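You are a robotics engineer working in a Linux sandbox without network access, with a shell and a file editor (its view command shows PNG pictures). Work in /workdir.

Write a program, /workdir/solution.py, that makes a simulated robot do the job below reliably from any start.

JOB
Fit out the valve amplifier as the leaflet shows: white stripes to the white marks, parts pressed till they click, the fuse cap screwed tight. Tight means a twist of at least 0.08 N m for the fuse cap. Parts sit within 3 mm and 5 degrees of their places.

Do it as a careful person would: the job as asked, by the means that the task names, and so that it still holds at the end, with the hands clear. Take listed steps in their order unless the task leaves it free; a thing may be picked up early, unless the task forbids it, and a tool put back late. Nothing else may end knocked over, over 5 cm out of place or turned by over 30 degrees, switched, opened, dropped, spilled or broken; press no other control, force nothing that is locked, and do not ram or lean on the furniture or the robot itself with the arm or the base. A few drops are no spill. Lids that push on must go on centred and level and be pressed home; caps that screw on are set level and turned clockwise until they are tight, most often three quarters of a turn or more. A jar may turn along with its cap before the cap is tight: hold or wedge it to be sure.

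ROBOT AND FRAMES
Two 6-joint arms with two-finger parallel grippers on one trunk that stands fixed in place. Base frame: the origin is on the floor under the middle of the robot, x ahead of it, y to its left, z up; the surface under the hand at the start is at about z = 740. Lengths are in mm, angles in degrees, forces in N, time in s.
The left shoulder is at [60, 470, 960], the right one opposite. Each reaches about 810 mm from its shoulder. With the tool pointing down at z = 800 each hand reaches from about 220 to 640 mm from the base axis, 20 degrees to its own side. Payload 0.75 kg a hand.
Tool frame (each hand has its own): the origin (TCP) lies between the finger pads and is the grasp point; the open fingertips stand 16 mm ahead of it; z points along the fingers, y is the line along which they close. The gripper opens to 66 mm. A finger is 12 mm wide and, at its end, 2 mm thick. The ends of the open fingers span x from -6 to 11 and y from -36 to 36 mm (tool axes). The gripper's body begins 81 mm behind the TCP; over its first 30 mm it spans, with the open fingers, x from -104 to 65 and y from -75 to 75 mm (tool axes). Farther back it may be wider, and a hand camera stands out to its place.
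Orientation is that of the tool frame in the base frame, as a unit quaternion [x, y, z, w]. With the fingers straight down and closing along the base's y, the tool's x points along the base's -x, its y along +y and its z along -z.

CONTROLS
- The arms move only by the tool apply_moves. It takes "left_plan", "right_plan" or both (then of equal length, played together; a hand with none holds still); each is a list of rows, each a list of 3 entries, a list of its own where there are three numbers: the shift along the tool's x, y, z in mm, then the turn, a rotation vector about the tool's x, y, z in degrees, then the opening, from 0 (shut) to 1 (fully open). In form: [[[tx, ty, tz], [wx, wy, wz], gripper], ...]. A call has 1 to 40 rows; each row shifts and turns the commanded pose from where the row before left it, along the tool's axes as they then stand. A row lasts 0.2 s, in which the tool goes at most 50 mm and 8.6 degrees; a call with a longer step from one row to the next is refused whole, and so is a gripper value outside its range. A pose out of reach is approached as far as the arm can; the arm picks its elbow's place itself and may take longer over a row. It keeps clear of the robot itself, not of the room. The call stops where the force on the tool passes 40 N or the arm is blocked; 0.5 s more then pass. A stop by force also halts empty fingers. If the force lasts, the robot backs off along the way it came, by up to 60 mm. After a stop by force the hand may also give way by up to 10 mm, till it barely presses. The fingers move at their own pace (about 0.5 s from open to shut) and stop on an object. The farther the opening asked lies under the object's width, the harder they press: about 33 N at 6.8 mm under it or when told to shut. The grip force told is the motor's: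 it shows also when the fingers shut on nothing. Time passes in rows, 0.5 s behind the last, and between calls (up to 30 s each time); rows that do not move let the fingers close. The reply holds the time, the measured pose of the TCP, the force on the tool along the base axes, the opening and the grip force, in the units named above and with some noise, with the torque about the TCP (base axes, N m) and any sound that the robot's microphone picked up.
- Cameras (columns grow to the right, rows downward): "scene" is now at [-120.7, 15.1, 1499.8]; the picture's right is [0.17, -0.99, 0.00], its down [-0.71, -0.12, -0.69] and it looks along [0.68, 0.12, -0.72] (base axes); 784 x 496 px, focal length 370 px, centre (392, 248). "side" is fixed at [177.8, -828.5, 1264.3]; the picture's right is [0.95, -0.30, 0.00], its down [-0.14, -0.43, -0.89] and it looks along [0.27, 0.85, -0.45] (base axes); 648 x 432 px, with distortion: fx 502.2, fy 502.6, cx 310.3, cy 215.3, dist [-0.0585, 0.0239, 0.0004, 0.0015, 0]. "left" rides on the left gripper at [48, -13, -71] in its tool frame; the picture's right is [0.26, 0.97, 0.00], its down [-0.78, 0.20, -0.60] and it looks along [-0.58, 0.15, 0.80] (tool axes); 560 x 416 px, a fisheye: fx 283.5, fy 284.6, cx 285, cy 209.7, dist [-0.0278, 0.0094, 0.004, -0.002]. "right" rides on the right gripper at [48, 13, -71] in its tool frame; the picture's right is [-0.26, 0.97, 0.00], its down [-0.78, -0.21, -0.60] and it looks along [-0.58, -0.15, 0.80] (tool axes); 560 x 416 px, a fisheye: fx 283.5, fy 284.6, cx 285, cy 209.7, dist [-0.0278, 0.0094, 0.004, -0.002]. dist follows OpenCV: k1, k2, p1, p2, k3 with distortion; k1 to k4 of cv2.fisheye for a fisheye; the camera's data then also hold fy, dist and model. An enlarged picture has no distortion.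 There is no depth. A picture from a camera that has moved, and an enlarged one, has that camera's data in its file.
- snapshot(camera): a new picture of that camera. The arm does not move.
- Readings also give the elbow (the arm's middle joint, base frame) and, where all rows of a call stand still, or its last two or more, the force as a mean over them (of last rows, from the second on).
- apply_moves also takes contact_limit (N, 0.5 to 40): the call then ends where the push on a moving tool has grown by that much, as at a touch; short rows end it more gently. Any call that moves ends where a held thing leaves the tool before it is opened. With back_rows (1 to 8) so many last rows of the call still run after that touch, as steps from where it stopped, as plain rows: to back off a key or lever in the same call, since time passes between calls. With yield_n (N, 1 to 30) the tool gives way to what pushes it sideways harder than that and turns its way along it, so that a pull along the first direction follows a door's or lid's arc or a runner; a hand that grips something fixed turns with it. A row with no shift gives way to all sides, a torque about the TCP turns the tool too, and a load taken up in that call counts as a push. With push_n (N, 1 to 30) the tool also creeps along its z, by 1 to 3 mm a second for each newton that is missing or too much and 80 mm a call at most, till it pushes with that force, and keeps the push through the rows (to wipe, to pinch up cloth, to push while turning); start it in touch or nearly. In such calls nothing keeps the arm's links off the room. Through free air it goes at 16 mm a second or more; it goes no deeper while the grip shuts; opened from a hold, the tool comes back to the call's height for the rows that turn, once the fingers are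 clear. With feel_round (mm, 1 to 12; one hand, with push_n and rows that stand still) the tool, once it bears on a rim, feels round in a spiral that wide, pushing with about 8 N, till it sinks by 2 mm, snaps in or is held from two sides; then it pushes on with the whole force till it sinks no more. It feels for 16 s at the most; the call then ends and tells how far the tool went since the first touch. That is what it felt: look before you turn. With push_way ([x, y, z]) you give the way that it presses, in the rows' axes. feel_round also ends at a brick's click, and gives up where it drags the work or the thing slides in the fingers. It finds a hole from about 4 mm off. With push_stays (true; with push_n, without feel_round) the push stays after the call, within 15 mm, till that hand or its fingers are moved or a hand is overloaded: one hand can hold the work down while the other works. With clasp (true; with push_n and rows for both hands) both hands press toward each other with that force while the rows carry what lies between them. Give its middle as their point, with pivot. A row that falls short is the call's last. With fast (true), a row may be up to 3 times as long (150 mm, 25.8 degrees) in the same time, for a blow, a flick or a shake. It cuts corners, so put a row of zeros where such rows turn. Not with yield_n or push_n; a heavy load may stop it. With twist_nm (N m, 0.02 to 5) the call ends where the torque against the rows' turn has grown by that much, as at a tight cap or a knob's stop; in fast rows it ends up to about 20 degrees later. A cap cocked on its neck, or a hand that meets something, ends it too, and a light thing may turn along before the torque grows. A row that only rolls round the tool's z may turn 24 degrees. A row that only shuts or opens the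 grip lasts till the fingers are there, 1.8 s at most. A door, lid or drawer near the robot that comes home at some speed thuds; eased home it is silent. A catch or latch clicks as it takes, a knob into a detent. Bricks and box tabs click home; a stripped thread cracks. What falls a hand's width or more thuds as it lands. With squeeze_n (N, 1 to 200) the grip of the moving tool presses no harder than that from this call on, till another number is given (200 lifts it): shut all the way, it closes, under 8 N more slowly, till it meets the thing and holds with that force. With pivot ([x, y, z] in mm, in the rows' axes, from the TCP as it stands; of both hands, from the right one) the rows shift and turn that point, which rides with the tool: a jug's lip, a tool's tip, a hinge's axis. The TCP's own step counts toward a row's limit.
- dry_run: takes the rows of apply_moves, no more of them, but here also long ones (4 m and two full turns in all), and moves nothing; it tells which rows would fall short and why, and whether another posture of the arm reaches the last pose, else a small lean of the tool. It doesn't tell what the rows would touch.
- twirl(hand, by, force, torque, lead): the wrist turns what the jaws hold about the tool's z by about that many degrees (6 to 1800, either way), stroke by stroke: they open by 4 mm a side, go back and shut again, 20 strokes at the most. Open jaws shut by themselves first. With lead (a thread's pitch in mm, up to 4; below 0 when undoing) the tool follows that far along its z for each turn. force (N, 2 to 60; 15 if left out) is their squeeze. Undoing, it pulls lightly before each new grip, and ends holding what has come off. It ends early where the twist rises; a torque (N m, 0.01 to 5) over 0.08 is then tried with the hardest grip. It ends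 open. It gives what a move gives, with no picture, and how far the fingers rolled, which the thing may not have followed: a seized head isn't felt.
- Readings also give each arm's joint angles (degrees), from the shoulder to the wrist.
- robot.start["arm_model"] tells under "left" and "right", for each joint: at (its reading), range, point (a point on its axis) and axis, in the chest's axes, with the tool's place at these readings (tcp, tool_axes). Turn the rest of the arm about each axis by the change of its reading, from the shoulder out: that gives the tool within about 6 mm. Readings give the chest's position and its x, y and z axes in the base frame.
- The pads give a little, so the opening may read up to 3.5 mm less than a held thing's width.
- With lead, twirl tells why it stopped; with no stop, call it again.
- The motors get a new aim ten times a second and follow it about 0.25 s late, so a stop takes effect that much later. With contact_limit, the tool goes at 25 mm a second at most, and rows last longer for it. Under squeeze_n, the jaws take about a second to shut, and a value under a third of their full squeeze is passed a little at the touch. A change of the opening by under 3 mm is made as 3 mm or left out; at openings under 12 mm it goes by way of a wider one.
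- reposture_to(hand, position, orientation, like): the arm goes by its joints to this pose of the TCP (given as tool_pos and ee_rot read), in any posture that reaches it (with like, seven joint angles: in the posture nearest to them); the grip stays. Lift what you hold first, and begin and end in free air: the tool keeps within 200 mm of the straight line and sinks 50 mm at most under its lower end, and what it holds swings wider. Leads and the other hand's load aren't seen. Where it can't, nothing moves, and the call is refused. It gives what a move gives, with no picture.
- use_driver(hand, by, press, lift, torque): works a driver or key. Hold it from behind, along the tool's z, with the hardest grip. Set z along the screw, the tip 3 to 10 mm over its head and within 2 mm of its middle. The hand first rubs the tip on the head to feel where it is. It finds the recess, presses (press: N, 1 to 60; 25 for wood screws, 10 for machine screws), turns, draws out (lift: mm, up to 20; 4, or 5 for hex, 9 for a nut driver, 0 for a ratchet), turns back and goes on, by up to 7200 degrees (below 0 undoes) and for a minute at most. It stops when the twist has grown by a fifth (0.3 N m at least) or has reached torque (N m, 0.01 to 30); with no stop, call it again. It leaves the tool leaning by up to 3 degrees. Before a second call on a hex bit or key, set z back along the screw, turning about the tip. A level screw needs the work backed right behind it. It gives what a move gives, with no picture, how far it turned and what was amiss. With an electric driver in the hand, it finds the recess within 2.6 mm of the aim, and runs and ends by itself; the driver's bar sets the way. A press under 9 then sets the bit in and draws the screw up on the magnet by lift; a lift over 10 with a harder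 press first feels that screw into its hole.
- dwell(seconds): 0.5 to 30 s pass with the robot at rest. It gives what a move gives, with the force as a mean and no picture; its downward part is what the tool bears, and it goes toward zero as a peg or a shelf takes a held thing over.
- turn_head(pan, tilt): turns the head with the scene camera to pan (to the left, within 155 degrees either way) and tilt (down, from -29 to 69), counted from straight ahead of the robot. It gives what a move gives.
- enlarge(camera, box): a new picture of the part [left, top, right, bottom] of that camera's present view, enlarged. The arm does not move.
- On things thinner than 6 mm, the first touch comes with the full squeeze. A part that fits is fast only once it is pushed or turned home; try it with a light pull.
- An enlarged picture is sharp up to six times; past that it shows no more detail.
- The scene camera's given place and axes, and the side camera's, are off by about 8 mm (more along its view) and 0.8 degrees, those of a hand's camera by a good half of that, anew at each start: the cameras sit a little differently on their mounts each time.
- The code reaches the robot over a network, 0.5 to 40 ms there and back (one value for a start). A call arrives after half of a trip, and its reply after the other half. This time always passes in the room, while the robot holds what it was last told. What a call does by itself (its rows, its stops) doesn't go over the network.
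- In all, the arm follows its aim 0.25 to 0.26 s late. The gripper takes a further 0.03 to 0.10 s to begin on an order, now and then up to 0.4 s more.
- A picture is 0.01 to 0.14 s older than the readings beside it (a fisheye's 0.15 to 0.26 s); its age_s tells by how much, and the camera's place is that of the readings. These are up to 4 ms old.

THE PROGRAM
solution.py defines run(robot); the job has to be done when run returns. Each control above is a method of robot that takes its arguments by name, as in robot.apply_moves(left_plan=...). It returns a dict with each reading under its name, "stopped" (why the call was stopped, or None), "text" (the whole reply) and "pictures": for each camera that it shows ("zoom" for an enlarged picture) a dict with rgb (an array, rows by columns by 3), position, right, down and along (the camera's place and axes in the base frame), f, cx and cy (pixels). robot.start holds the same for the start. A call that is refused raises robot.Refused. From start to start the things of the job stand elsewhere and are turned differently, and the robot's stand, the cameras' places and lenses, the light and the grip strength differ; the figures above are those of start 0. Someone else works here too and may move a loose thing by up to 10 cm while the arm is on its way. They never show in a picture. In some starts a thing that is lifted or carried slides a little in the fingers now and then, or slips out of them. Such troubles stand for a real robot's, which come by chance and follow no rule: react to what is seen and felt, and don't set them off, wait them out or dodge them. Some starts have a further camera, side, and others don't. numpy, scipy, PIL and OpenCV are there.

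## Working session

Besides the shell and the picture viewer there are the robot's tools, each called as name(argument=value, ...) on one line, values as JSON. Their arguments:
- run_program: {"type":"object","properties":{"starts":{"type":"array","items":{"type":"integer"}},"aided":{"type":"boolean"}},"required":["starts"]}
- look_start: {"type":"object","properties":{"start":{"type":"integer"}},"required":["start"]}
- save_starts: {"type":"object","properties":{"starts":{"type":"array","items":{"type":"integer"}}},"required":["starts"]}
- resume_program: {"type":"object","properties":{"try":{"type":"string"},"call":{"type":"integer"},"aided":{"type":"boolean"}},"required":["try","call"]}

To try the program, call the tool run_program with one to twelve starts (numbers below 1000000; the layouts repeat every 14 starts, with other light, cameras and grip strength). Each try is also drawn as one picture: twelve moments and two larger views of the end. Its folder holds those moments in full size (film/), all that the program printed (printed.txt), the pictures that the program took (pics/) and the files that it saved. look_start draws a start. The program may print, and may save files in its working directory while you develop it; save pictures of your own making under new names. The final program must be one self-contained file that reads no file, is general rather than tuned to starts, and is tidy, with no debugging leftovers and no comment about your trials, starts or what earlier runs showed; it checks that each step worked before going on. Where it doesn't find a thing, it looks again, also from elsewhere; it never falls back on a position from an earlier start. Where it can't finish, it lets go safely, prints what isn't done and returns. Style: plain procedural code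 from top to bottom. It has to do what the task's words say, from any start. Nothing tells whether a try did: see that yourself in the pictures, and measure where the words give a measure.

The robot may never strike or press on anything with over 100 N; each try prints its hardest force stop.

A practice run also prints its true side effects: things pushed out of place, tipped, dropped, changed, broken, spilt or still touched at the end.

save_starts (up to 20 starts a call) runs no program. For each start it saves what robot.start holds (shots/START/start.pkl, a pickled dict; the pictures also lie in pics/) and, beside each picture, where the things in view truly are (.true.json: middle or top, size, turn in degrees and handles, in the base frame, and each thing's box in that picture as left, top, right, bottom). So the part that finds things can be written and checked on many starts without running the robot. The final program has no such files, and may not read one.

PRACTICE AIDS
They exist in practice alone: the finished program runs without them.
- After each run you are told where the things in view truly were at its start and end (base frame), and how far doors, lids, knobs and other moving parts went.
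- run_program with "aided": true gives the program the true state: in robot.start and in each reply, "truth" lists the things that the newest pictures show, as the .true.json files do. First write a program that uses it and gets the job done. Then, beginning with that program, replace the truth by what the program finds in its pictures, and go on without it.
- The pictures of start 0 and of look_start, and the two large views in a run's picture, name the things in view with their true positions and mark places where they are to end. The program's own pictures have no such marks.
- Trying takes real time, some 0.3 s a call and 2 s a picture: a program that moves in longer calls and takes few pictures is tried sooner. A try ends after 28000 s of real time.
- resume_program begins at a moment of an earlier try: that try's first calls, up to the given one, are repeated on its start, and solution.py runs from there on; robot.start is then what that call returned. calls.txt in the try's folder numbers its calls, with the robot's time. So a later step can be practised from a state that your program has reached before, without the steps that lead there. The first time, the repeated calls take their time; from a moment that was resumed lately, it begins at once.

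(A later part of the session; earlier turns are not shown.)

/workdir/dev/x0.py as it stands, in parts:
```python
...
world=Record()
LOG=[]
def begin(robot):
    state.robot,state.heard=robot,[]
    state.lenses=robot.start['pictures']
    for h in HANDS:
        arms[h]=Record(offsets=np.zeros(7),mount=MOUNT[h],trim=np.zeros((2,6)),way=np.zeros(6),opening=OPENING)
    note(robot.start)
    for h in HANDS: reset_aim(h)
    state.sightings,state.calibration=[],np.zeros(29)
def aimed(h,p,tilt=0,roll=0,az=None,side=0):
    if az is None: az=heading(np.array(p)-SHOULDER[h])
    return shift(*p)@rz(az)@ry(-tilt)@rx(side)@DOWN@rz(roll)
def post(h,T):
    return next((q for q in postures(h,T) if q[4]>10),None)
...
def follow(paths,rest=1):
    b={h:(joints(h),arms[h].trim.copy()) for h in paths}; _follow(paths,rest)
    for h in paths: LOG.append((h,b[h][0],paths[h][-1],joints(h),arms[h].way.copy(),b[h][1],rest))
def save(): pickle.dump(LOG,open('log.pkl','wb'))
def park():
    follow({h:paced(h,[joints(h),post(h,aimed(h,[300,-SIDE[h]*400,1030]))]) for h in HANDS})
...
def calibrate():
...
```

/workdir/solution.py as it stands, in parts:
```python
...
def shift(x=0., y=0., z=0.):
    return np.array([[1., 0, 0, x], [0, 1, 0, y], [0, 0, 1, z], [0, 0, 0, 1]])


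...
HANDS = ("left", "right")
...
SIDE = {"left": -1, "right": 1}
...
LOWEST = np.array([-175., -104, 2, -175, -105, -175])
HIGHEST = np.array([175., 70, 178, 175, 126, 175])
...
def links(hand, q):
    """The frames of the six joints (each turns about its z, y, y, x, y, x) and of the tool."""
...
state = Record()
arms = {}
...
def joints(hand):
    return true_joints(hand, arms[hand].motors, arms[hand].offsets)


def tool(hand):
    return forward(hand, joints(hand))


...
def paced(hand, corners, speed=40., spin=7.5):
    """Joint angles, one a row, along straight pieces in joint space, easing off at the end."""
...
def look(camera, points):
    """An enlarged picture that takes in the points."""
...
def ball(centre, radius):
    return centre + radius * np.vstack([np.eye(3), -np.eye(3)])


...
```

run_program(starts=[12])

```text
start 12: the program crashed; ended at 103 s after 56 calls; force stops 0; side effects: amp chassis is still touched; picture: runs/011_start12/film.png
truly, at the start (base frame, mm): amplifier chassis middle [545.0, 50.0, 789.0], turned -89.0 degrees; fuse middle [570.0, -175.0, 764.0], turned -90.0 degrees; transformer cover middle [574.0, -361.0, 776.0], turned -87.0 degrees; large valve middle [522.0, 281.0, 768.0], turned -152.0 degrees; large valve middle [707.0, 365.0, 768.0], turned 81.0 degrees; brown-based valve middle [602.0, 345.0, 763.0], turned -166.0 degrees; small valve middle [566.0, 336.0, 758.0], turned -133.0 degrees; small valve middle [643.0, 223.0, 750.0], turned -88.0 degrees; valve screen middle [450.0, 496.0, 765.0], turned -104.0 degrees; valve screen middle [448.0, 445.0, 765.0], turned 48.0 degrees; capacitor middle [623.0, -190.0, 763.0], turned 117.0 degrees; capacitor middle [703.0, -195.0, 763.0],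 turned 152.0 degrees; grey knob middle [311.0, -122.0, 749.0], turned 67.0 degrees; black knob middle [452.0, -289.0, 757.0], turned -94.0 degrees; grey knob middle [460.0, -371.0, 757.0], turned 129.0 degrees; fuse cap middle [625.0, -299.0, 760.0], turned -14.0 degrees
truly, at the end (base frame, mm): amplifier chassis middle [456.0, 43.0, 789.0], turned -93.0 degrees; fuse middle [570.0, -175.0, 764.0], turned -90.0 degrees; transformer cover middle [574.0, -361.0, 776.0], turned -87.0 degrees; large valve middle [522.0, 281.0, 768.0], turned -152.0 degrees; large valve middle [707.0, 365.0, 768.0], turned 81.0 degrees; brown-based valve middle [602.0, 345.0, 763.0], turned -166.0 degrees; small valve middle [566.0, 336.0, 758.0], turned -133.0 degrees; small valve middle [643.0, 223.0, 750.0], turned -88.0 degrees; valve screen middle [450.0, 496.0, 765.0], turned -104.0 degrees; valve screen middle [448.0, 445.0, 765.0], turned 48.0 degrees; capacitor middle [623.0, -190.0, 763.0], turned 117.0 degrees; capacitor middle [703.0, -195.0, 763.0], turned 152.0 degrees; grey knob middle [311.0, -122.0, 749.0], turned 67.0 degrees; black knob middle [452.0, -289.0, 757.0], turned -94.0 degrees; grey knob middle [460.0, -371.0, 757.0], turned 129.0 degrees; fuse cap middle [625.0, -299.0, 760.0], turned -14.0 degrees
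11.36] err [-0.65 -1.34  1.61] [-0.37 -0.32  0.16] F [3.3, 1.4, -0.3] w 65.9 t 58.4 
   0.83 483 [1.04 1.3  0.87 0.85 2.16 1.3  1.17 1.07 1.75 0.86 0.96 1.29]
 right [459.68  -9.9  964.37] err [-1.47 -1.24 -7.23] [-0.84  0.55 -0.07] F [-11.5, -14.4, -3.9] w 65.9 t 64.8 
   0.86 458 [1.01 1.31 0.87 0.93 2.28 1.28 1.2  1.   1.7  0.66 0.82 1.52 1.68]
 right [412.    36.88 893.64] err [-0.17 -2.52 -7.58] [-0.69  0.71 -0.16] F [6.0, 12.8, -1.9] w 65.9 t 70.2 
   0.79 454 [0.98 1.32 0.87 1.03 2.46 1.26 1.27 1.04 1.7  0.77 1.05 1.37 1.87 1.76]
left [-0.4   0.4  -0.32 -0.76  0.87  0.49 -0.  ] [ 2.58  4.79  0.12 -0.3   0.48  0.03]
right [ 0.15  0.35 -0.29  0.97 -1.93 -2.4  -0.05] [ 2.63  4.78  9.13  0.24 -0.28  0.14]
chassis [547.77  55.02 785.     0.     0.   -88.78] head 0.8465938693902816 [-0.25  0.59 -3.9  -0.03 -0.55  0.22]
 left [530.46 157.67 873.5 ] err [-1.17  1.6  -5.04] [0.23 0.26 0.34] F [-11.3, 8.1, 0.7] w 45.0 t 79.8 
 left [530.46 157.67 803.5 ] err [-1.44 -2.1  -1.75] [-0.19 -0.04  0.42] F [13.1, -11.1, -1.5] w 44.6 t 86.3 
 right [534.52 -48.1  874.41] err [-2.09  1.56 -7.53] [-0.24  0.81  0.47] F [-14.1, -11.5, -1.0] w 45.0 t 91.0 
 right [534.52 -48.1  804.41] err [-0.32  0.28 -0.19] [-0.08 -0.04 -0.09] F [3.2, 3.4, 6.4] w 45.0 t 92.9 
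w 28.8
w 28.4
drag left [490.34 157.74 803.5 ] err [ 7.94  0.62 -0.39] [-0.86 -1.29 -0.44] F [21.5, -13.9, 0.0] w 28.8 t 97.1 
drag right [493.53 -48.04 804.41] err [ 8.68 -2.71  0.02] [ 0.46 -0.97  0.63] F [19.2, 15.7, -7.6] w 28.4 t 97.1 
drag left [450.22 157.81 803.5 ] err [ 4.61  6.16 -0.59] [-0.16 -0.58  0.65] F [12.9, -7.3, 0.0] w 23.8 t 99.5 
drag right [452.54 -47.99 804.41] err [13.41 -5.25 -0.16] [ 0.51 -1.33  0.22] F [20.0, 15.2, -7.4] w 28.4 t 99.5 
Traceback (most recent call last):
  File "solution.py", line 858, in run
    play({h:rows_along(h,line(h,between(C,G,(k-1)/n)@rel[h],between(C,G,k/n)@rel[h],joints(h),8)) for h in HANDS})
    ~~~~^^^^^^^^^^^^^^^^^^^^^^^^^^^^^^^^^^^^^^^^^^^^^^^^^^^^^^^^^^^^^^^^^^^^^^^^^^^^^^^^^^^^^^^^^^^^^^^^^^^^^^^^^^
  File "solution.py", line 626, in play
    raise Trouble(f"a move was stopped ({reply['stopped']})")
<run_path>.Trouble: a move was stopped (stopped in row 7 (left hand): the held thing left the tool; the commanded pose is now the measured one)
```

```bash
cd /workdir; cat > dev/x1.py <<'E'
PICS=[]
def keep(v,tag): PICS.append(dict(tag=tag,rgb=v.raw,camera=v.camera,f=v.f,cx=v.centre[0]+.5,cy=v.centre[1]+.5,covers=v.covers,tools={h:(tool(h),arms[h].width) for h in HANDS}))
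_vo=view_of
def view_of(p,c):
    v=_vo(p,c); v.raw=p['rgb']; return v
def run(robot):
    import builtins,io,contextlib
    buf=io.StringIO()
    with contextlib.redirect_stdout(buf):
        begin(robot)
        calibrate(); LOG.clear()
        truth=robot.snapshot(camera='scene')['truth']
        for xs in ((260,540),(510,810)):
            for ys in ((190,540),(-120,230),(-430,-80)):
                keep(look('scene',np.array([(x,y,760) for x in xs for y in ys])),('tile',xs,ys))
        rng=np.random.default_rng(int(truth[0]['centre'][0]))
        things=truth if isinstance(truth,list) else truth['things']
        for h in HANDS:
            for t in things:
                c=np.array(t['centre'])
                if 'chassis' in t['name'] or (c[1]>60)!=(h=='left'): continue
                roll=rng.uniform(-70,70)
                T=next((T for a in range(0,70,5) for T in [aimed(h,c,a,roll*(a<25))@shift(-12,0,-80)] if post(h,T) is not None),None)
                if T is None: continue
                T[2,3]=max(T[2,3],850)
                if post(h,T) is None: continue
                up=lambda T:next((q for z in (60,40,20,0) for q in [post(h,shift(z=z)@T)] if q is not None),joints(h))
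                for hh in HANDS: arms[hh].trim[:]=0
                follow({h:paced(h,[joints(h),up(tool(h)),up(T),post(h,T)])},2)
                keep(look(h,ball(c,max(t['size'])/2+25)),('part',h,t))
            follow({h:paced(h,[joints(h),up(tool(h))])}); park()
        def rnd(h):
            while 1:
                T=aimed(h,[rng.uniform(250,700),-SIDE[h]*rng.uniform(230,450),rng.uniform(920,1000)],rng.uniform(-20,70),rng.uniform(-160,160),None,rng.uniform(-40,40))
                q=post(h,T)
                if q is not None and abs(q[3])<120 and abs(links(h,q)[4][1,3])>200: return q
        LOG.clear()
        for i in range(4):
            for h in HANDS: arms[h].trim[:]=0
            follow({h:paced(h,[joints(h),rnd(h)]) for h in HANDS},2)
            for k in range(3):
                for h in HANDS: arms[h].trim[:]=0
                follow({h:paced(h,[joints(h),np.clip(joints(h)+rng.choice([-1,1],6)*rng.uniform(1,2,6),LOWEST+5,HIGHEST-5)],8,1) for h in HANDS},1)
        save()
        pickle.dump(dict(pics=PICS,truth=things,arms=arms,chassis=world.chassis,head=state.head,sightings=state.sightings),open('data.pkl','wb'))
    open('out.txt','w').write(buf.getvalue())
E
cat src/*.py dev/x0.py dev/x1.py > solution.py
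```

```text
(no output)
```

run_program(starts=[14,15,16,17,18,19,20], aided=true)

```text
start 14: the program ran to its end; ended at 175 s after 95 calls; force stops 0; side effects: none; picture: runs/012_start14/film.png
truly, at the start (base frame, mm): amplifier chassis middle [620.0, 65.0, 789.0], turned 91.0 degrees; fuse middle [555.0, -180.0, 764.0], turned -90.0 degrees; transformer cover middle [598.0, -350.0, 776.0], turned 171.0 degrees; large valve middle [577.0, 293.0, 767.0], turned 38.0 degrees; large valve middle [684.0, 298.0, 767.0], turned -158.0 degrees; brown-based valve middle [708.0, 477.0, 765.0], turned 171.0 degrees; small valve middle [571.0, 358.0, 758.0], turned -146.0 degrees; small valve middle [594.0, 449.0, 758.0], turned -35.0 degrees; valve screen middle [468.0, 372.0, 766.0], turned -107.0 degrees; valve screen middle [319.0, 301.0, 758.0], turned -102.0 degrees; capacitor middle [523.0, -269.0, 763.0], turned -98.0 degrees; capacitor middle [571.0, -231.0, 763.0], turned -79.0 degrees; grey knob middle [311.0, -138.0, 749.0], turned -17.0 degrees; black knob middle [318.0, -238.0, 749.0], turned 93.0 degrees; grey knob middle [436.0, -377.0, 757.0], turned -26.0 degrees; fuse cap middle [654.0, -225.0, 760.0], turned -150.0 degrees
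truly, at the end (base frame, mm): amplifier chassis middle [620.0, 65.0, 789.0], turned 91.0 degrees; fuse middle [555.0, -180.0, 764.0], turned -90.0 degrees; transformer cover middle [598.0, -350.0, 776.0], turned 171.0 degrees; large valve middle [577.0, 293.0, 767.0], turned 38.0 degrees; large valve middle [684.0, 298.0, 767.0], turned -158.0 degrees; brown-based valve middle [708.0, 477.0, 765.0], turned 171.0 degrees; small valve middle [571.0, 358.0, 758.0], turned -146.0 degrees; small valve middle [594.0, 449.0, 758.0], turned -35.0 degrees; valve screen middle [468.0, 372.0, 766.0], turned -107.0 degrees; valve screen middle [319.0, 301.0, 758.0], turned -102.0 degrees; capacitor middle [523.0, -269.0, 763.0], turned -98.0 degrees; capacitor middle [571.0, -231.0, 763.0], turned -79.0 degrees; grey knob middle [311.0, -138.0, 749.0], turned -17.0 degrees; black knob middle [318.0, -238.0, 749.0], turned 93.0 degrees; grey knob middle [436.0, -377.0, 757.0], turned -26.0 degrees; fuse cap middle [654.0, -225.0, 760.0], turned -150.0 degrees

start 15: the program ran to its end; ended at 181 s after 95 calls; force stops 0; side effects: none; picture: runs/012_start15/film.png
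truly, at the start (base frame, mm): amplifier chassis middle [602.0, 58.0, 789.0], turned -95.0 degrees; fuse middle [558.0, -207.0, 764.0], turned -91.0 degrees; transformer cover middle [554.0, -362.0, 776.0], turned -91.0 degrees; large valve middle [628.0, 436.0, 767.0], turned -137.0 degrees; large valve middle [532.0, 294.0, 767.0], turned -9.0 degrees; brown-based valve middle [787.0, 455.0, 755.0], turned 177.0 degrees; small valve middle [759.0, 403.0, 750.0], turned -116.0 degrees; small valve middle [557.0, 374.0, 758.0], turned -11.0 degrees; valve screen middle [446.0, 413.0, 766.0], turned 100.0 degrees; valve screen middle [331.0, 275.0, 758.0], turned 68.0 degrees; capacitor middle [602.0, -184.0, 763.0], turned -39.0 degrees; capacitor middle [676.0, -284.0, 763.0], turned -106.0 degrees; grey knob middle [426.0, -109.0, 749.0], turned -131.0 degrees; black knob middle [508.0, -283.0, 757.0], turned 77.0 degrees; grey knob middle [471.0, -338.0, 757.0], turned 39.0 degrees; fuse cap middle [645.0, -382.0, 760.0], turned -104.0 degrees
truly, at the end (base frame, mm): amplifier chassis middle [602.0, 58.0, 789.0], turned -95.0 degrees; fuse middle [558.0, -207.0, 764.0], turned -91.0 degrees; transformer cover middle [554.0, -362.0, 776.0], turned -91.0 degrees; large valve middle [628.0, 436.0, 767.0], turned -137.0 degrees; large valve middle [532.0, 294.0, 767.0], turned -9.0 degrees; brown-based valve middle [787.0, 455.0, 755.0], turned 177.0 degrees; small valve middle [759.0, 403.0, 750.0], turned -116.0 degrees; small valve middle [557.0, 374.0, 758.0], turned -11.0 degrees; valve screen middle [446.0, 413.0, 766.0], turned 100.0 degrees; valve screen middle [331.0, 275.0, 758.0], turned 68.0 degrees; capacitor middle [602.0, -184.0, 763.0],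 turned -39.0 degrees; capacitor middle [676.0, -284.0, 763.0], turned -106.0 degrees; grey knob middle [426.0, -109.0, 749.0], turned -131.0 degrees; black knob middle [508.0, -283.0, 757.0], turned 77.0 degrees; grey knob middle [471.0, -338.0, 757.0], turned 39.0 degrees; fuse cap middle [645.0, -382.0, 760.0], turned -104.0 degrees

start 16: the program ran to its end; ended at 169 s after 95 calls; force stops 0; side effects: none; picture: runs/012_start16/film.png
truly, at the start (base frame, mm): amplifier chassis middle [524.0, 44.0, 789.0], turned -168.0 degrees; fuse middle [555.0, -180.0, 764.0], turned -90.0 degrees; transformer cover middle [609.0, -327.0, 776.0], turned -83.0 degrees; large valve middle [568.0, 254.0, 768.0], turned -27.0 degrees; large valve middle [647.0, 421.0, 767.0], turned -114.0 degrees; brown-based valve middle [713.0, 403.0, 765.0], turned 122.0 degrees; small valve middle [685.0, 319.0, 758.0], turned 158.0 degrees; small valve middle [543.0, 397.0, 758.0], turned -172.0 degrees; valve screen middle [367.0, 306.0, 758.0], turned -165.0 degrees; valve screen middle [456.0, 365.0, 766.0], turned -80.0 degrees; capacitor middle [680.0, -209.0, 763.0], turned -175.0 degrees; capacitor middle [633.0, -242.0, 763.0], turned 124.0 degrees; grey knob middle [422.0, -145.0, 757.0], turned 15.0 degrees; black knob middle [496.0, -254.0, 757.0], turned -153.0 degrees; grey knob middle [281.0, -265.0, 749.0], turned 11.0 degrees; fuse cap middle [520.0, -337.0, 760.0], turned 5.0 degrees
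truly, at the end (base frame, mm): amplifier chassis middle [524.0, 44.0, 789.0], turned -168.0 degrees; fuse middle [555.0, -180.0, 764.0], turned -90.0 degrees; transformer cover middle [609.0, -327.0, 776.0], turned -83.0 degrees; large valve middle [568.0, 254.0, 768.0], turned -27.0 degrees; large valve middle [647.0, 421.0, 767.0], turned -114.0 degrees; brown-based valve middle [713.0, 403.0, 765.0], turned 122.0 degrees; small valve middle [685.0, 319.0, 758.0], turned 158.0 degrees; small valve middle [543.0, 397.0, 758.0], turned -172.0 degrees; valve screen middle [367.0, 306.0, 758.0], turned -165.0 degrees; valve screen middle [456.0, 365.0, 766.0], turned -80.0 degrees; capacitor middle [680.0, -209.0, 763.0], turned -175.0 degrees; capacitor middle [633.0, -242.0, 763.0], turned 124.0 degrees; grey knob middle [422.0, -145.0, 757.0], turned 15.0 degrees; black knob middle [496.0, -254.0, 757.0], turned -153.0 degrees; grey knob middle [281.0, -265.0, 749.0], turned 11.0 degrees; fuse cap middle [520.0, -337.0, 760.0], turned 5.0 degrees

start 17: the program ran to its end; ended at 185 s after 96 calls; force stops 0; side effects: none; picture: runs/012_start17/film.png
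truly, at the start (base frame, mm): amplifier chassis middle [557.0, 57.0, 789.0], turned -91.0 degrees; fuse middle [557.0, -194.0, 764.0], turned -88.0 degrees; transformer cover middle [562.0, -348.0, 776.0], turned -88.0 degrees; large valve middle [555.0, 368.0, 767.0], turned -55.0 degrees; large valve middle [615.0, 282.0, 768.0], turned 19.0 degrees; brown-based valve middle [645.0, 452.0, 796.0], turned 150.0 degrees; small valve middle [695.0, 221.0, 756.0], turned -133.0 degrees; small valve middle [537.0, 223.0, 750.0], turned -85.0 degrees; valve screen middle [429.0, 379.0, 765.0], turned -146.0 degrees; valve screen middle [441.0, 441.0, 766.0], turned 52.0 degrees; capacitor middle [687.0, -227.0, 763.0], turned 88.0 degrees; capacitor middle [650.0, -168.0, 763.0], turned -128.0 degrees; grey knob middle [491.0, -164.0, 757.0], turned -149.0 degrees; black knob middle [303.0, -303.0, 749.0], turned 89.0 degrees; grey knob middle [465.0, -388.0, 757.0], turned -145.0 degrees; fuse cap middle [624.0, -339.0, 760.0], turned 180.0 degrees
truly, at the end (base frame, mm): amplifier chassis middle [557.0, 57.0, 789.0], turned -91.0 degrees; fuse middle [557.0, -194.0, 764.0], turned -88.0 degrees; transformer cover middle [562.0, -348.0, 776.0], turned -88.0 degrees; large valve middle [555.0, 368.0, 767.0], turned -55.0 degrees; large valve middle [615.0, 282.0, 768.0], turned 19.0 degrees; brown-based valve middle [645.0, 452.0, 796.0], turned 150.0 degrees; small valve middle [695.0, 221.0, 756.0], turned -133.0 degrees; small valve middle [537.0, 223.0, 750.0], turned -85.0 degrees; valve screen middle [429.0, 379.0, 765.0], turned -146.0 degrees; valve screen middle [441.0, 441.0, 766.0], turned 52.0 degrees; capacitor middle [687.0, -227.0, 763.0],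 turned 88.0 degrees; capacitor middle [650.0, -168.0, 763.0], turned -128.0 degrees; grey knob middle [491.0, -164.0, 757.0], turned -149.0 degrees; black knob middle [303.0, -303.0, 749.0], turned 89.0 degrees; grey knob middle [465.0, -388.0, 757.0], turned -145.0 degrees; fuse cap middle [624.0, -339.0, 760.0], turned 180.0 degrees

start 18: the program ran to its end; ended at 172 s after 93 calls; force stops 0; side effects: none; picture: runs/012_start18/film.png
truly, at the start (base frame, mm): amplifier chassis middle [576.0, 23.0, 789.0], turned 175.0 degrees; fuse middle [555.0, -180.0, 764.0], turned -90.0 degrees; transformer cover middle [553.0, -358.0, 776.0], turned -111.0 degrees; large valve middle [528.0, 251.0, 768.0], turned -61.0 degrees; large valve middle [709.0, 436.0, 767.0], turned -4.0 degrees; brown-based valve middle [579.0, 148.0, 755.0], turned -113.0 degrees; small valve middle [602.0, 383.0, 758.0], turned 31.0 degrees; small valve middle [584.0, 459.0, 758.0], turned 29.0 degrees; valve screen middle [453.0, 452.0, 766.0], turned 2.0 degrees; valve screen middle [467.0, 320.0, 786.0], turned -89.0 degrees; capacitor middle [656.0, -195.0, 763.0], turned -131.0 degrees; capacitor middle [700.0, -320.0, 763.0], turned -179.0 degrees; grey knob middle [428.0, -182.0, 757.0], turned 54.0 degrees; black knob middle [469.0, -292.0, 757.0], turned 149.0 degrees; grey knob middle [314.0, -237.0, 749.0], turned 107.0 degrees; fuse cap middle [627.0, -335.0, 760.0], turned 68.0 degrees
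truly, at the end (base frame, mm): amplifier chassis middle [576.0, 23.0, 789.0], turned 175.0 degrees; fuse middle [555.0, -180.0, 764.0], turned -90.0 degrees; transformer cover middle [553.0, -358.0, 776.0], turned -111.0 degrees; large valve middle [528.0, 251.0, 768.0], turned -61.0 degrees; large valve middle [709.0, 436.0, 767.0], turned -4.0 degrees; brown-based valve middle [579.0, 148.0, 755.0], turned -113.0 degrees; small valve middle [602.0, 383.0, 758.0], turned 31.0 degrees; small valve middle [584.0, 459.0, 758.0], turned 29.0 degrees; valve screen middle [453.0, 452.0, 766.0], turned 2.0 degrees; valve screen middle [467.0, 320.0, 786.0], turned -89.0 degrees; capacitor middle [656.0, -195.0, 763.0], turned -131.0 degrees; capacitor middle [700.0, -320.0, 763.0], turned -179.0 degrees; grey knob middle [428.0, -182.0, 757.0], turned 54.0 degrees; black knob middle [469.0, -292.0, 757.0], turned 149.0 degrees; grey knob middle [314.0, -237.0, 749.0], turned 107.0 degrees; fuse cap middle [627.0, -335.0, 760.0], turned 68.0 degrees

start 19: the program ran to its end; ended at 181 s after 95 calls; force stops 0; side effects: none; picture: runs/012_start19/film.png
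truly, at the start (base frame, mm): amplifier chassis middle [535.0, 50.0, 789.0], turned -153.0 degrees; fuse middle [555.0, -180.0, 764.0], turned -90.0 degrees; transformer cover middle [555.0, -335.0, 776.0], turned -90.0 degrees; large valve middle [589.0, 402.0, 767.0], turned 37.0 degrees; large valve middle [700.0, 305.0, 767.0], turned -163.0 degrees; brown-based valve middle [646.0, 433.0, 762.0], turned -98.0 degrees; small valve middle [543.0, 295.0, 758.0], turned -110.0 degrees; small valve middle [770.0, 436.0, 750.0], turned 142.0 degrees; valve screen middle [336.0, 280.0, 758.0], turned 42.0 degrees; valve screen middle [454.0, 387.0, 766.0], turned -65.0 degrees; capacitor middle [605.0, -231.0, 763.0], turned -144.0 degrees; capacitor middle [665.0, -381.0, 763.0], turned 155.0 degrees; grey knob middle [377.0, -173.0, 749.0], turned 120.0 degrees; black knob middle [480.0, -291.0, 757.0], turned -37.0 degrees; grey knob middle [483.0, -358.0, 757.0], turned -125.0 degrees; fuse cap middle [612.0, -166.0, 760.0], turned -44.0 degrees
truly, at the end (base frame, mm): amplifier chassis middle [535.0, 50.0, 789.0], turned -153.0 degrees; fuse middle [555.0, -180.0, 764.0], turned -90.0 degrees; transformer cover middle [594.0, -305.0, 776.0], turned -92.0 degrees; large valve middle [589.0, 402.0, 767.0], turned 37.0 degrees; large valve middle [700.0, 305.0, 767.0], turned -163.0 degrees; brown-based valve middle [646.0, 433.0, 762.0], turned -98.0 degrees; small valve middle [543.0, 295.0, 758.0], turned -110.0 degrees; small valve middle [770.0, 436.0, 750.0], turned 142.0 degrees; valve screen middle [336.0, 280.0, 758.0], turned 42.0 degrees; valve screen middle [454.0, 387.0, 766.0], turned -65.0 degrees; capacitor middle [602.0, -231.0, 763.0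], turned 170.0 degrees; capacitor middle [665.0, -384.0, 763.0], turned -86.0 degrees; grey knob middle [377.0, -173.0, 749.0], turned 120.0 degrees; black knob middle [480.0, -291.0, 757.0], turned -37.0 degrees; grey knob middle [483.0, -358.0, 757.0], turned -125.0 degrees; fuse cap middle [612.0, -166.0, 760.0], turned -44.0 degrees

start 20: the program ran to its end; ended at 174 s after 94 calls; force stops 0; side effects: none; picture: runs/012_start20/film.png
truly, at the start (base frame, mm): amplifier chassis middle [550.0, 60.0, 789.0], turned -90.0 degrees; fuse middle [567.0, -171.0, 764.0], turned -89.0 degrees; transformer cover middle [572.0, -292.0, 776.0], turned -137.0 degrees; large valve middle [528.0, 446.0, 767.0], turned 42.0 degrees; large valve middle [685.0, 267.0, 768.0], turned -179.0 degrees; brown-based valve middle [675.0, 366.0, 762.0], turned 143.0 degrees; small valve middle [557.0, 252.0, 762.0], turned -140.0 degrees; small valve middle [624.0, 416.0, 758.0], turned 175.0 degrees; valve screen middle [452.0, 365.0, 766.0], turned 39.0 degrees; valve screen middle [353.0, 465.0, 758.0], turned 80.0 degrees; capacitor middle [691.0, -312.0, 763.0], turned 147.0 degrees; capacitor middle [677.0, -208.0, 763.0], turned 73.0 degrees; grey knob middle [334.0, -69.0, 749.0], turned 38.0 degrees; black knob middle [376.0, -345.0, 749.0], turned -81.0 degrees; grey knob middle [457.0, -345.0, 757.0], turned 164.0 degrees; fuse cap middle [616.0, -165.0, 760.0], turned 57.0 degrees
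truly, at the end (base frame, mm): amplifier chassis middle [550.0, 60.0, 789.0], turned -90.0 degrees; fuse middle [567.0, -171.0, 764.0], turned -89.0 degrees; transformer cover middle [572.0, -292.0, 776.0], turned -137.0 degrees; large valve middle [528.0, 446.0, 767.0], turned 42.0 degrees; large valve middle [685.0, 267.0, 768.0], turned -179.0 degrees; brown-based valve middle [675.0, 366.0, 762.0], turned 143.0 degrees; small valve middle [557.0, 252.0, 762.0], turned -140.0 degrees; small valve middle [624.0, 416.0, 758.0], turned 175.0 degrees; valve screen middle [452.0, 365.0, 766.0], turned 39.0 degrees; valve screen middle [353.0, 465.0, 758.0], turned 80.0 degrees; capacitor middle [691.0, -312.0, 763.0], turned 147.0 degrees; capacitor middle [677.0, -208.0, 763.0], turned 73.0 degrees; grey knob middle [334.0, -69.0, 749.0], turned 38.0 degrees; black knob middle [376.0, -345.0, 749.0], turned -81.0 degrees; grey knob middle [457.0, -345.0, 757.0], turned 164.0 degrees; fuse cap middle [616.0, -165.0, 760.0], turned 57.0 degrees
```

```bash
cd /workdir; ls; ls runs; wc -l src/*.py dev/*.py; cat src/10_geo.py src/15_arm.py
```

```text
dev
pics
runs
shots
solution.py
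src
start0
view
002_start0
003_start0
004_start12
005_start6
006_start9
007_start0
007_start12
007_start8
008_start0
008_start8
009_start8
010_start12
011_start12
012_start14
012_start15
012_start16
012_start17
012_start18
012_start19
012_start20
  156 src/10_geo.py
   73 src/15_arm.py
  216 src/20_fit.py
   60 src/30_models.py
   32 src/35_hand.py
  151 src/40_move.py
   89 src/45_look.py
    7 dev/all.py
   46 dev/dv.py
   27 dev/e1.py
   21 dev/e2.py
   24 dev/e3.py
   33 dev/e4.py
   18 dev/e5.py
   22 dev/e6.py
   23 dev/e7.py
   39 dev/kin.py
   35 dev/lib0.py
   13 dev/mont.py
   53 dev/mv0.py
   48 dev/mv1.py
   68 dev/x0.py
   46 dev/x1.py
 1300 total
"""Fit out the valve amplifier with two arms, as its leaflet shows."""
import itertools
from types import SimpleNamespace as Record

import cv2
import numpy as np
from scipy.linalg import expm
from scipy.optimize import least_squares
from scipy.spatial import ConvexHull
from scipy.spatial.transform import Rotation

# ---------------------------------------------------------------------------------------------
# Poses (4 x 4 matrices; millimetres and degrees) and convex solids
# ---------------------------------------------------------------------------------------------
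X, Y, Z = np.eye(3)
norm = np.linalg.norm


def unit(v):
    v = np.asarray(v, float)
    return v / np.maximum(norm(v, axis=-1, keepdims=True), 1e-9)


def wrap(a):
    return (a + 180) % 360 - 180


def sin(a):
    return np.sin(np.radians(a))


def cos(a):
    return np.cos(np.radians(a))


def atan2(y, x):
    return np.degrees(np.arctan2(y, x))


def angle(a, b):
    return np.degrees(np.arccos(np.clip(unit(a) @ unit(b), -1, 1)))


def shift(x=0., y=0., z=0.):
    return np.array([[1., 0, 0, x], [0, 1, 0, y], [0, 0, 1, z], [0, 0, 0, 1]])


def rx(a):
    c, s = cos(a), sin(a)
    return np.array([[1, 0, 0, 0], [0, c, -s, 0], [0, s, c, 0], [0, 0, 0, 1.]])


def ry(a):
    c, s = cos(a), sin(a)
    return np.array([[c, 0, s, 0], [0, 1, 0, 0], [-s, 0, c, 0], [0, 0, 0, 1.]])


def rz(a):
    c, s = cos(a), sin(a)
    return np.array([[c, -s, 0, 0], [s, c, 0, 0], [0, 0, 1, 0], [0, 0, 0, 1.]])


def frame(position, axes=np.eye(3)):
    T = np.eye(4)
    T[:3, :3], T[:3, 3] = axes, position
    return T


def along(position, z, x_hint):
    """The pose with this z axis whose x axis is nearest to the hint."""
    y = unit(np.cross(z, x_hint))
    return frame(position, np.column_stack([np.cross(y, unit(z)), y, unit(z)]))


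def inv(T):
    return frame(-T[:3, :3].T @ T[:3, 3], T[:3, :3].T)


def carry(T, points):
    return np.asarray(points, float) @ T[:3, :3].T + T[:3, 3]


def turn_of(T):
    return np.degrees(Rotation.from_matrix(T[:3, :3]).as_rotvec())


def turned(rotation_vector, position=(0, 0, 0)):
    return frame(position, Rotation.from_rotvec(np.radians(rotation_vector)).as_matrix())


def heading(v):
    return atan2(v[1], v[0])


def between(A, B, share):
    T = A @ turned(turn_of(inv(A) @ B) * share)
    T[:3, 3] = A[:3, 3] + share * (B[:3, 3] - A[:3, 3])
    return T


def screw(twist):
    v, w = twist[:3], twist[3:]
    return expm(np.array([[0, -w[2], w[1], v[0]], [w[2], 0, -w[0], v[1]], [-w[1], w[0], 0, v[2]], [0, 0, 0, 0]]))


def freedom(T, slide, swing):
    """Twists (rows) that shift along and turn about the axes of T by so much each."""
    rows = [np.r_[T[:3, i] * s, 0, 0, 0] for i, s in enumerate(slide) if s]
    spins = [T[:3, i] * np.radians(s) for i, s in enumerate(swing) if s]
    return np.array(rows + [np.r_[np.cross(T[:3, 3], w), w] for w in spins]).reshape(-1, 6)


def ring_points(radius, z, count=16, centre=(0, 0)):
    a = np.arange(count) * 360 / count
    return np.column_stack([centre[0] + radius * cos(a), centre[1] + radius * sin(a), np.full(count, float(z))])


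def hull(points):
    """A convex solid: its corners and its faces' planes (rows n, d with n . x + d <= 0 inside)."""
    points = np.asarray(points, float)
    planes = np.unique(np.round(ConvexHull(points).equations, 5), axis=0)
    middle = (points.min(0) + points.max(0)) / 2
    return Record(points=points, planes=planes, middle=middle, reach=norm(points - middle, axis=1).max())


def block(xs, ys, zs):
    return hull(list(itertools.product(xs, ys, zs)))


def drum(radius, z0, z1, centre=(0, 0), top_radius=None):
    return hull(np.vstack([ring_points(radius, z0, 16, centre), ring_points(top_radius or radius, z1, 16, centre)]))


def placed(T, solids):
    back = inv(T)
    return [Record(points=carry(T, s.points), planes=s.planes @ back, middle=carry(T, s.middle), reach=s.reach)
            for s in solids]


def depth_outside(solid, points):
    return (points @ solid.planes[:, :3].T + solid.planes[:, 3]).max(1)


def hidden(points, eye, solids, grow=-0.4):
    """Which of the points the solids (grown by so much) hide from the eye."""
    covered = np.zeros(len(points), bool)
    for solid in solids:
        at_point = points @ solid.planes[:, :3].T + solid.planes[:, 3] - grow
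        at_eye = solid.planes[:, :3] @ eye + solid.planes[:, 3] - grow
        slope = at_eye - at_point
        cross = -at_point / np.where(np.abs(slope) < 1e-9, 1e-9, slope)
        enter = np.where(slope < 0, cross, 0).max(1)
        leave = np.where(slope >= 0, cross, 1).min(1)
        covered |= np.maximum(enter, 0) < np.minimum(leave, 1)
    return covered


# ---------------------------------------------------------------------------------------------
# The arms: waist, shoulder, elbow, forearm roll, wrist pitch, wrist roll
# ---------------------------------------------------------------------------------------------
HANDS = ("left", "right")
OTHER = {"left": "right", "right": "left"}
SIDE = {"left": -1, "right": 1}
SHOULDER = {"left": np.array([60., 470, 960]), "right": np.array([60., -470, 960])}
UPPER_ARM, ELBOW_OFFSET, FOREARM, WRIST = 305.85, 11.23, 300., 199.7
LOWEST = np.array([-175., -104, 2, -175, -105, -175])
HIGHEST = np.array([175., 70, 178, 175, 126, 175])
STIFFNESS = np.array([0.75, 4.6, 4.0, 0.17, 0.65, 0.18])     # N m a degree
OPENING = 66.
DOWN = ry(180)


def links(hand, q):
    """The frames of the six joints (each turns about its z, y, y, x, y, x) and of the tool."""
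    s = SIDE[hand]
    waist = shift(*SHOULDER[hand]) @ rz(s * q[0])
    upper = waist @ ry(q[1] + ELBOW_OFFSET)
    fore = upper @ shift(z=UPPER_ARM) @ ry(q[2] - ELBOW_OFFSET - 90)
    rolled = fore @ shift(FOREARM) @ rx(s * q[3])
    pitched = rolled @ ry(q[4])
    last = pitched @ rx(s * q[5])
    return [waist, upper, fore, rolled, pitched, last, last @ shift(WRIST) @ ry(90)]


def forward(hand, q):
    return links(hand, q)[-1]


def postures(hand, T, slack=4.):
    """The joint angles that reach T with the arm so many millimetres short of straight."""
    s = SIDE[hand]
    wrist = T[:3, 3] - WRIST * T[:3, 2] - SHOULDER[hand]
    far = norm(wrist)
    if not 130 < far < UPPER_ARM + FOREARM - slack:
        return []
    bend = np.degrees(np.arccos((far ** 2 - UPPER_ARM ** 2 - FOREARM ** 2) / (2 * UPPER_ARM * FOREARM)))
    rise = np.degrees(np.arcsin(wrist[2] / far)) + atan2(FOREARM * sin(bend), UPPER_ARM + FOREARM * cos(bend))
    M = (rz(heading(wrist)) @ ry(bend - rise)).T[:3, :3] @ T[:3, :3] @ ry(-90)[:3, :3]
    roll, pitch, spin = atan2(M[1, 0], -M[2, 0]), angle(M[:, 0], X), atan2(M[0, 1], M[0, 2])
    found = [np.array([s * heading(wrist), 90 - rise - ELBOW_OFFSET, bend + ELBOW_OFFSET,
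                       wrap(s * roll + flip), pitch * cos(flip), wrap(s * spin + flip)]) for flip in (0, 180)]
    return [q for q in found if (q > LOWEST + slack).all() and (q < HIGHEST - slack).all()]


def inverse(hand, T, near, slack=1.):
    return min(postures(hand, T, slack), key=lambda q: np.abs(q - near).max(), default=None)



def jacobian(hand, q, point=(0, 0, 0)):
    """Rows, one a joint: how a point of the tool moves (metres a radian) and how the tool turns."""
    frames = links(hand, q)
    axes = np.array([F[:3, i] for F, i in zip(frames, (2, 1, 1, 0, 1, 0))])
    axes[[0, 3, 5]] *= SIDE[hand]
    levers = carry(frames[-1], point) - np.array([F[:3, 3] for F in frames[:6]])
    return np.hstack([np.cross(axes, levers) / 1000, axes])


def shoulder_load(hand, q):
    """The torque (N m) of the arm's weight about the shoulder."""
    frames = links(hand, q)
    return sum(weight * carry(inv(frames[0]), frames[i][:3, 3])[0] for i, weight in ((2, 7.9), (4, 7.5), (6, 3))) / 1000


def lead(hand, q, way):
    """How far the motors' aims have to be ahead for the joints to move in these ways (+1, -1)."""
    load = shoulder_load(hand, q)
    sag = np.array([0, 0.72 - 0.185 * load, 0.05, 0, -0.1, 0])
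    return sag + way * np.array([0.1, 0.4 + 0.069 * load, 0.42, 0.18, 0.2, 0.15])
```

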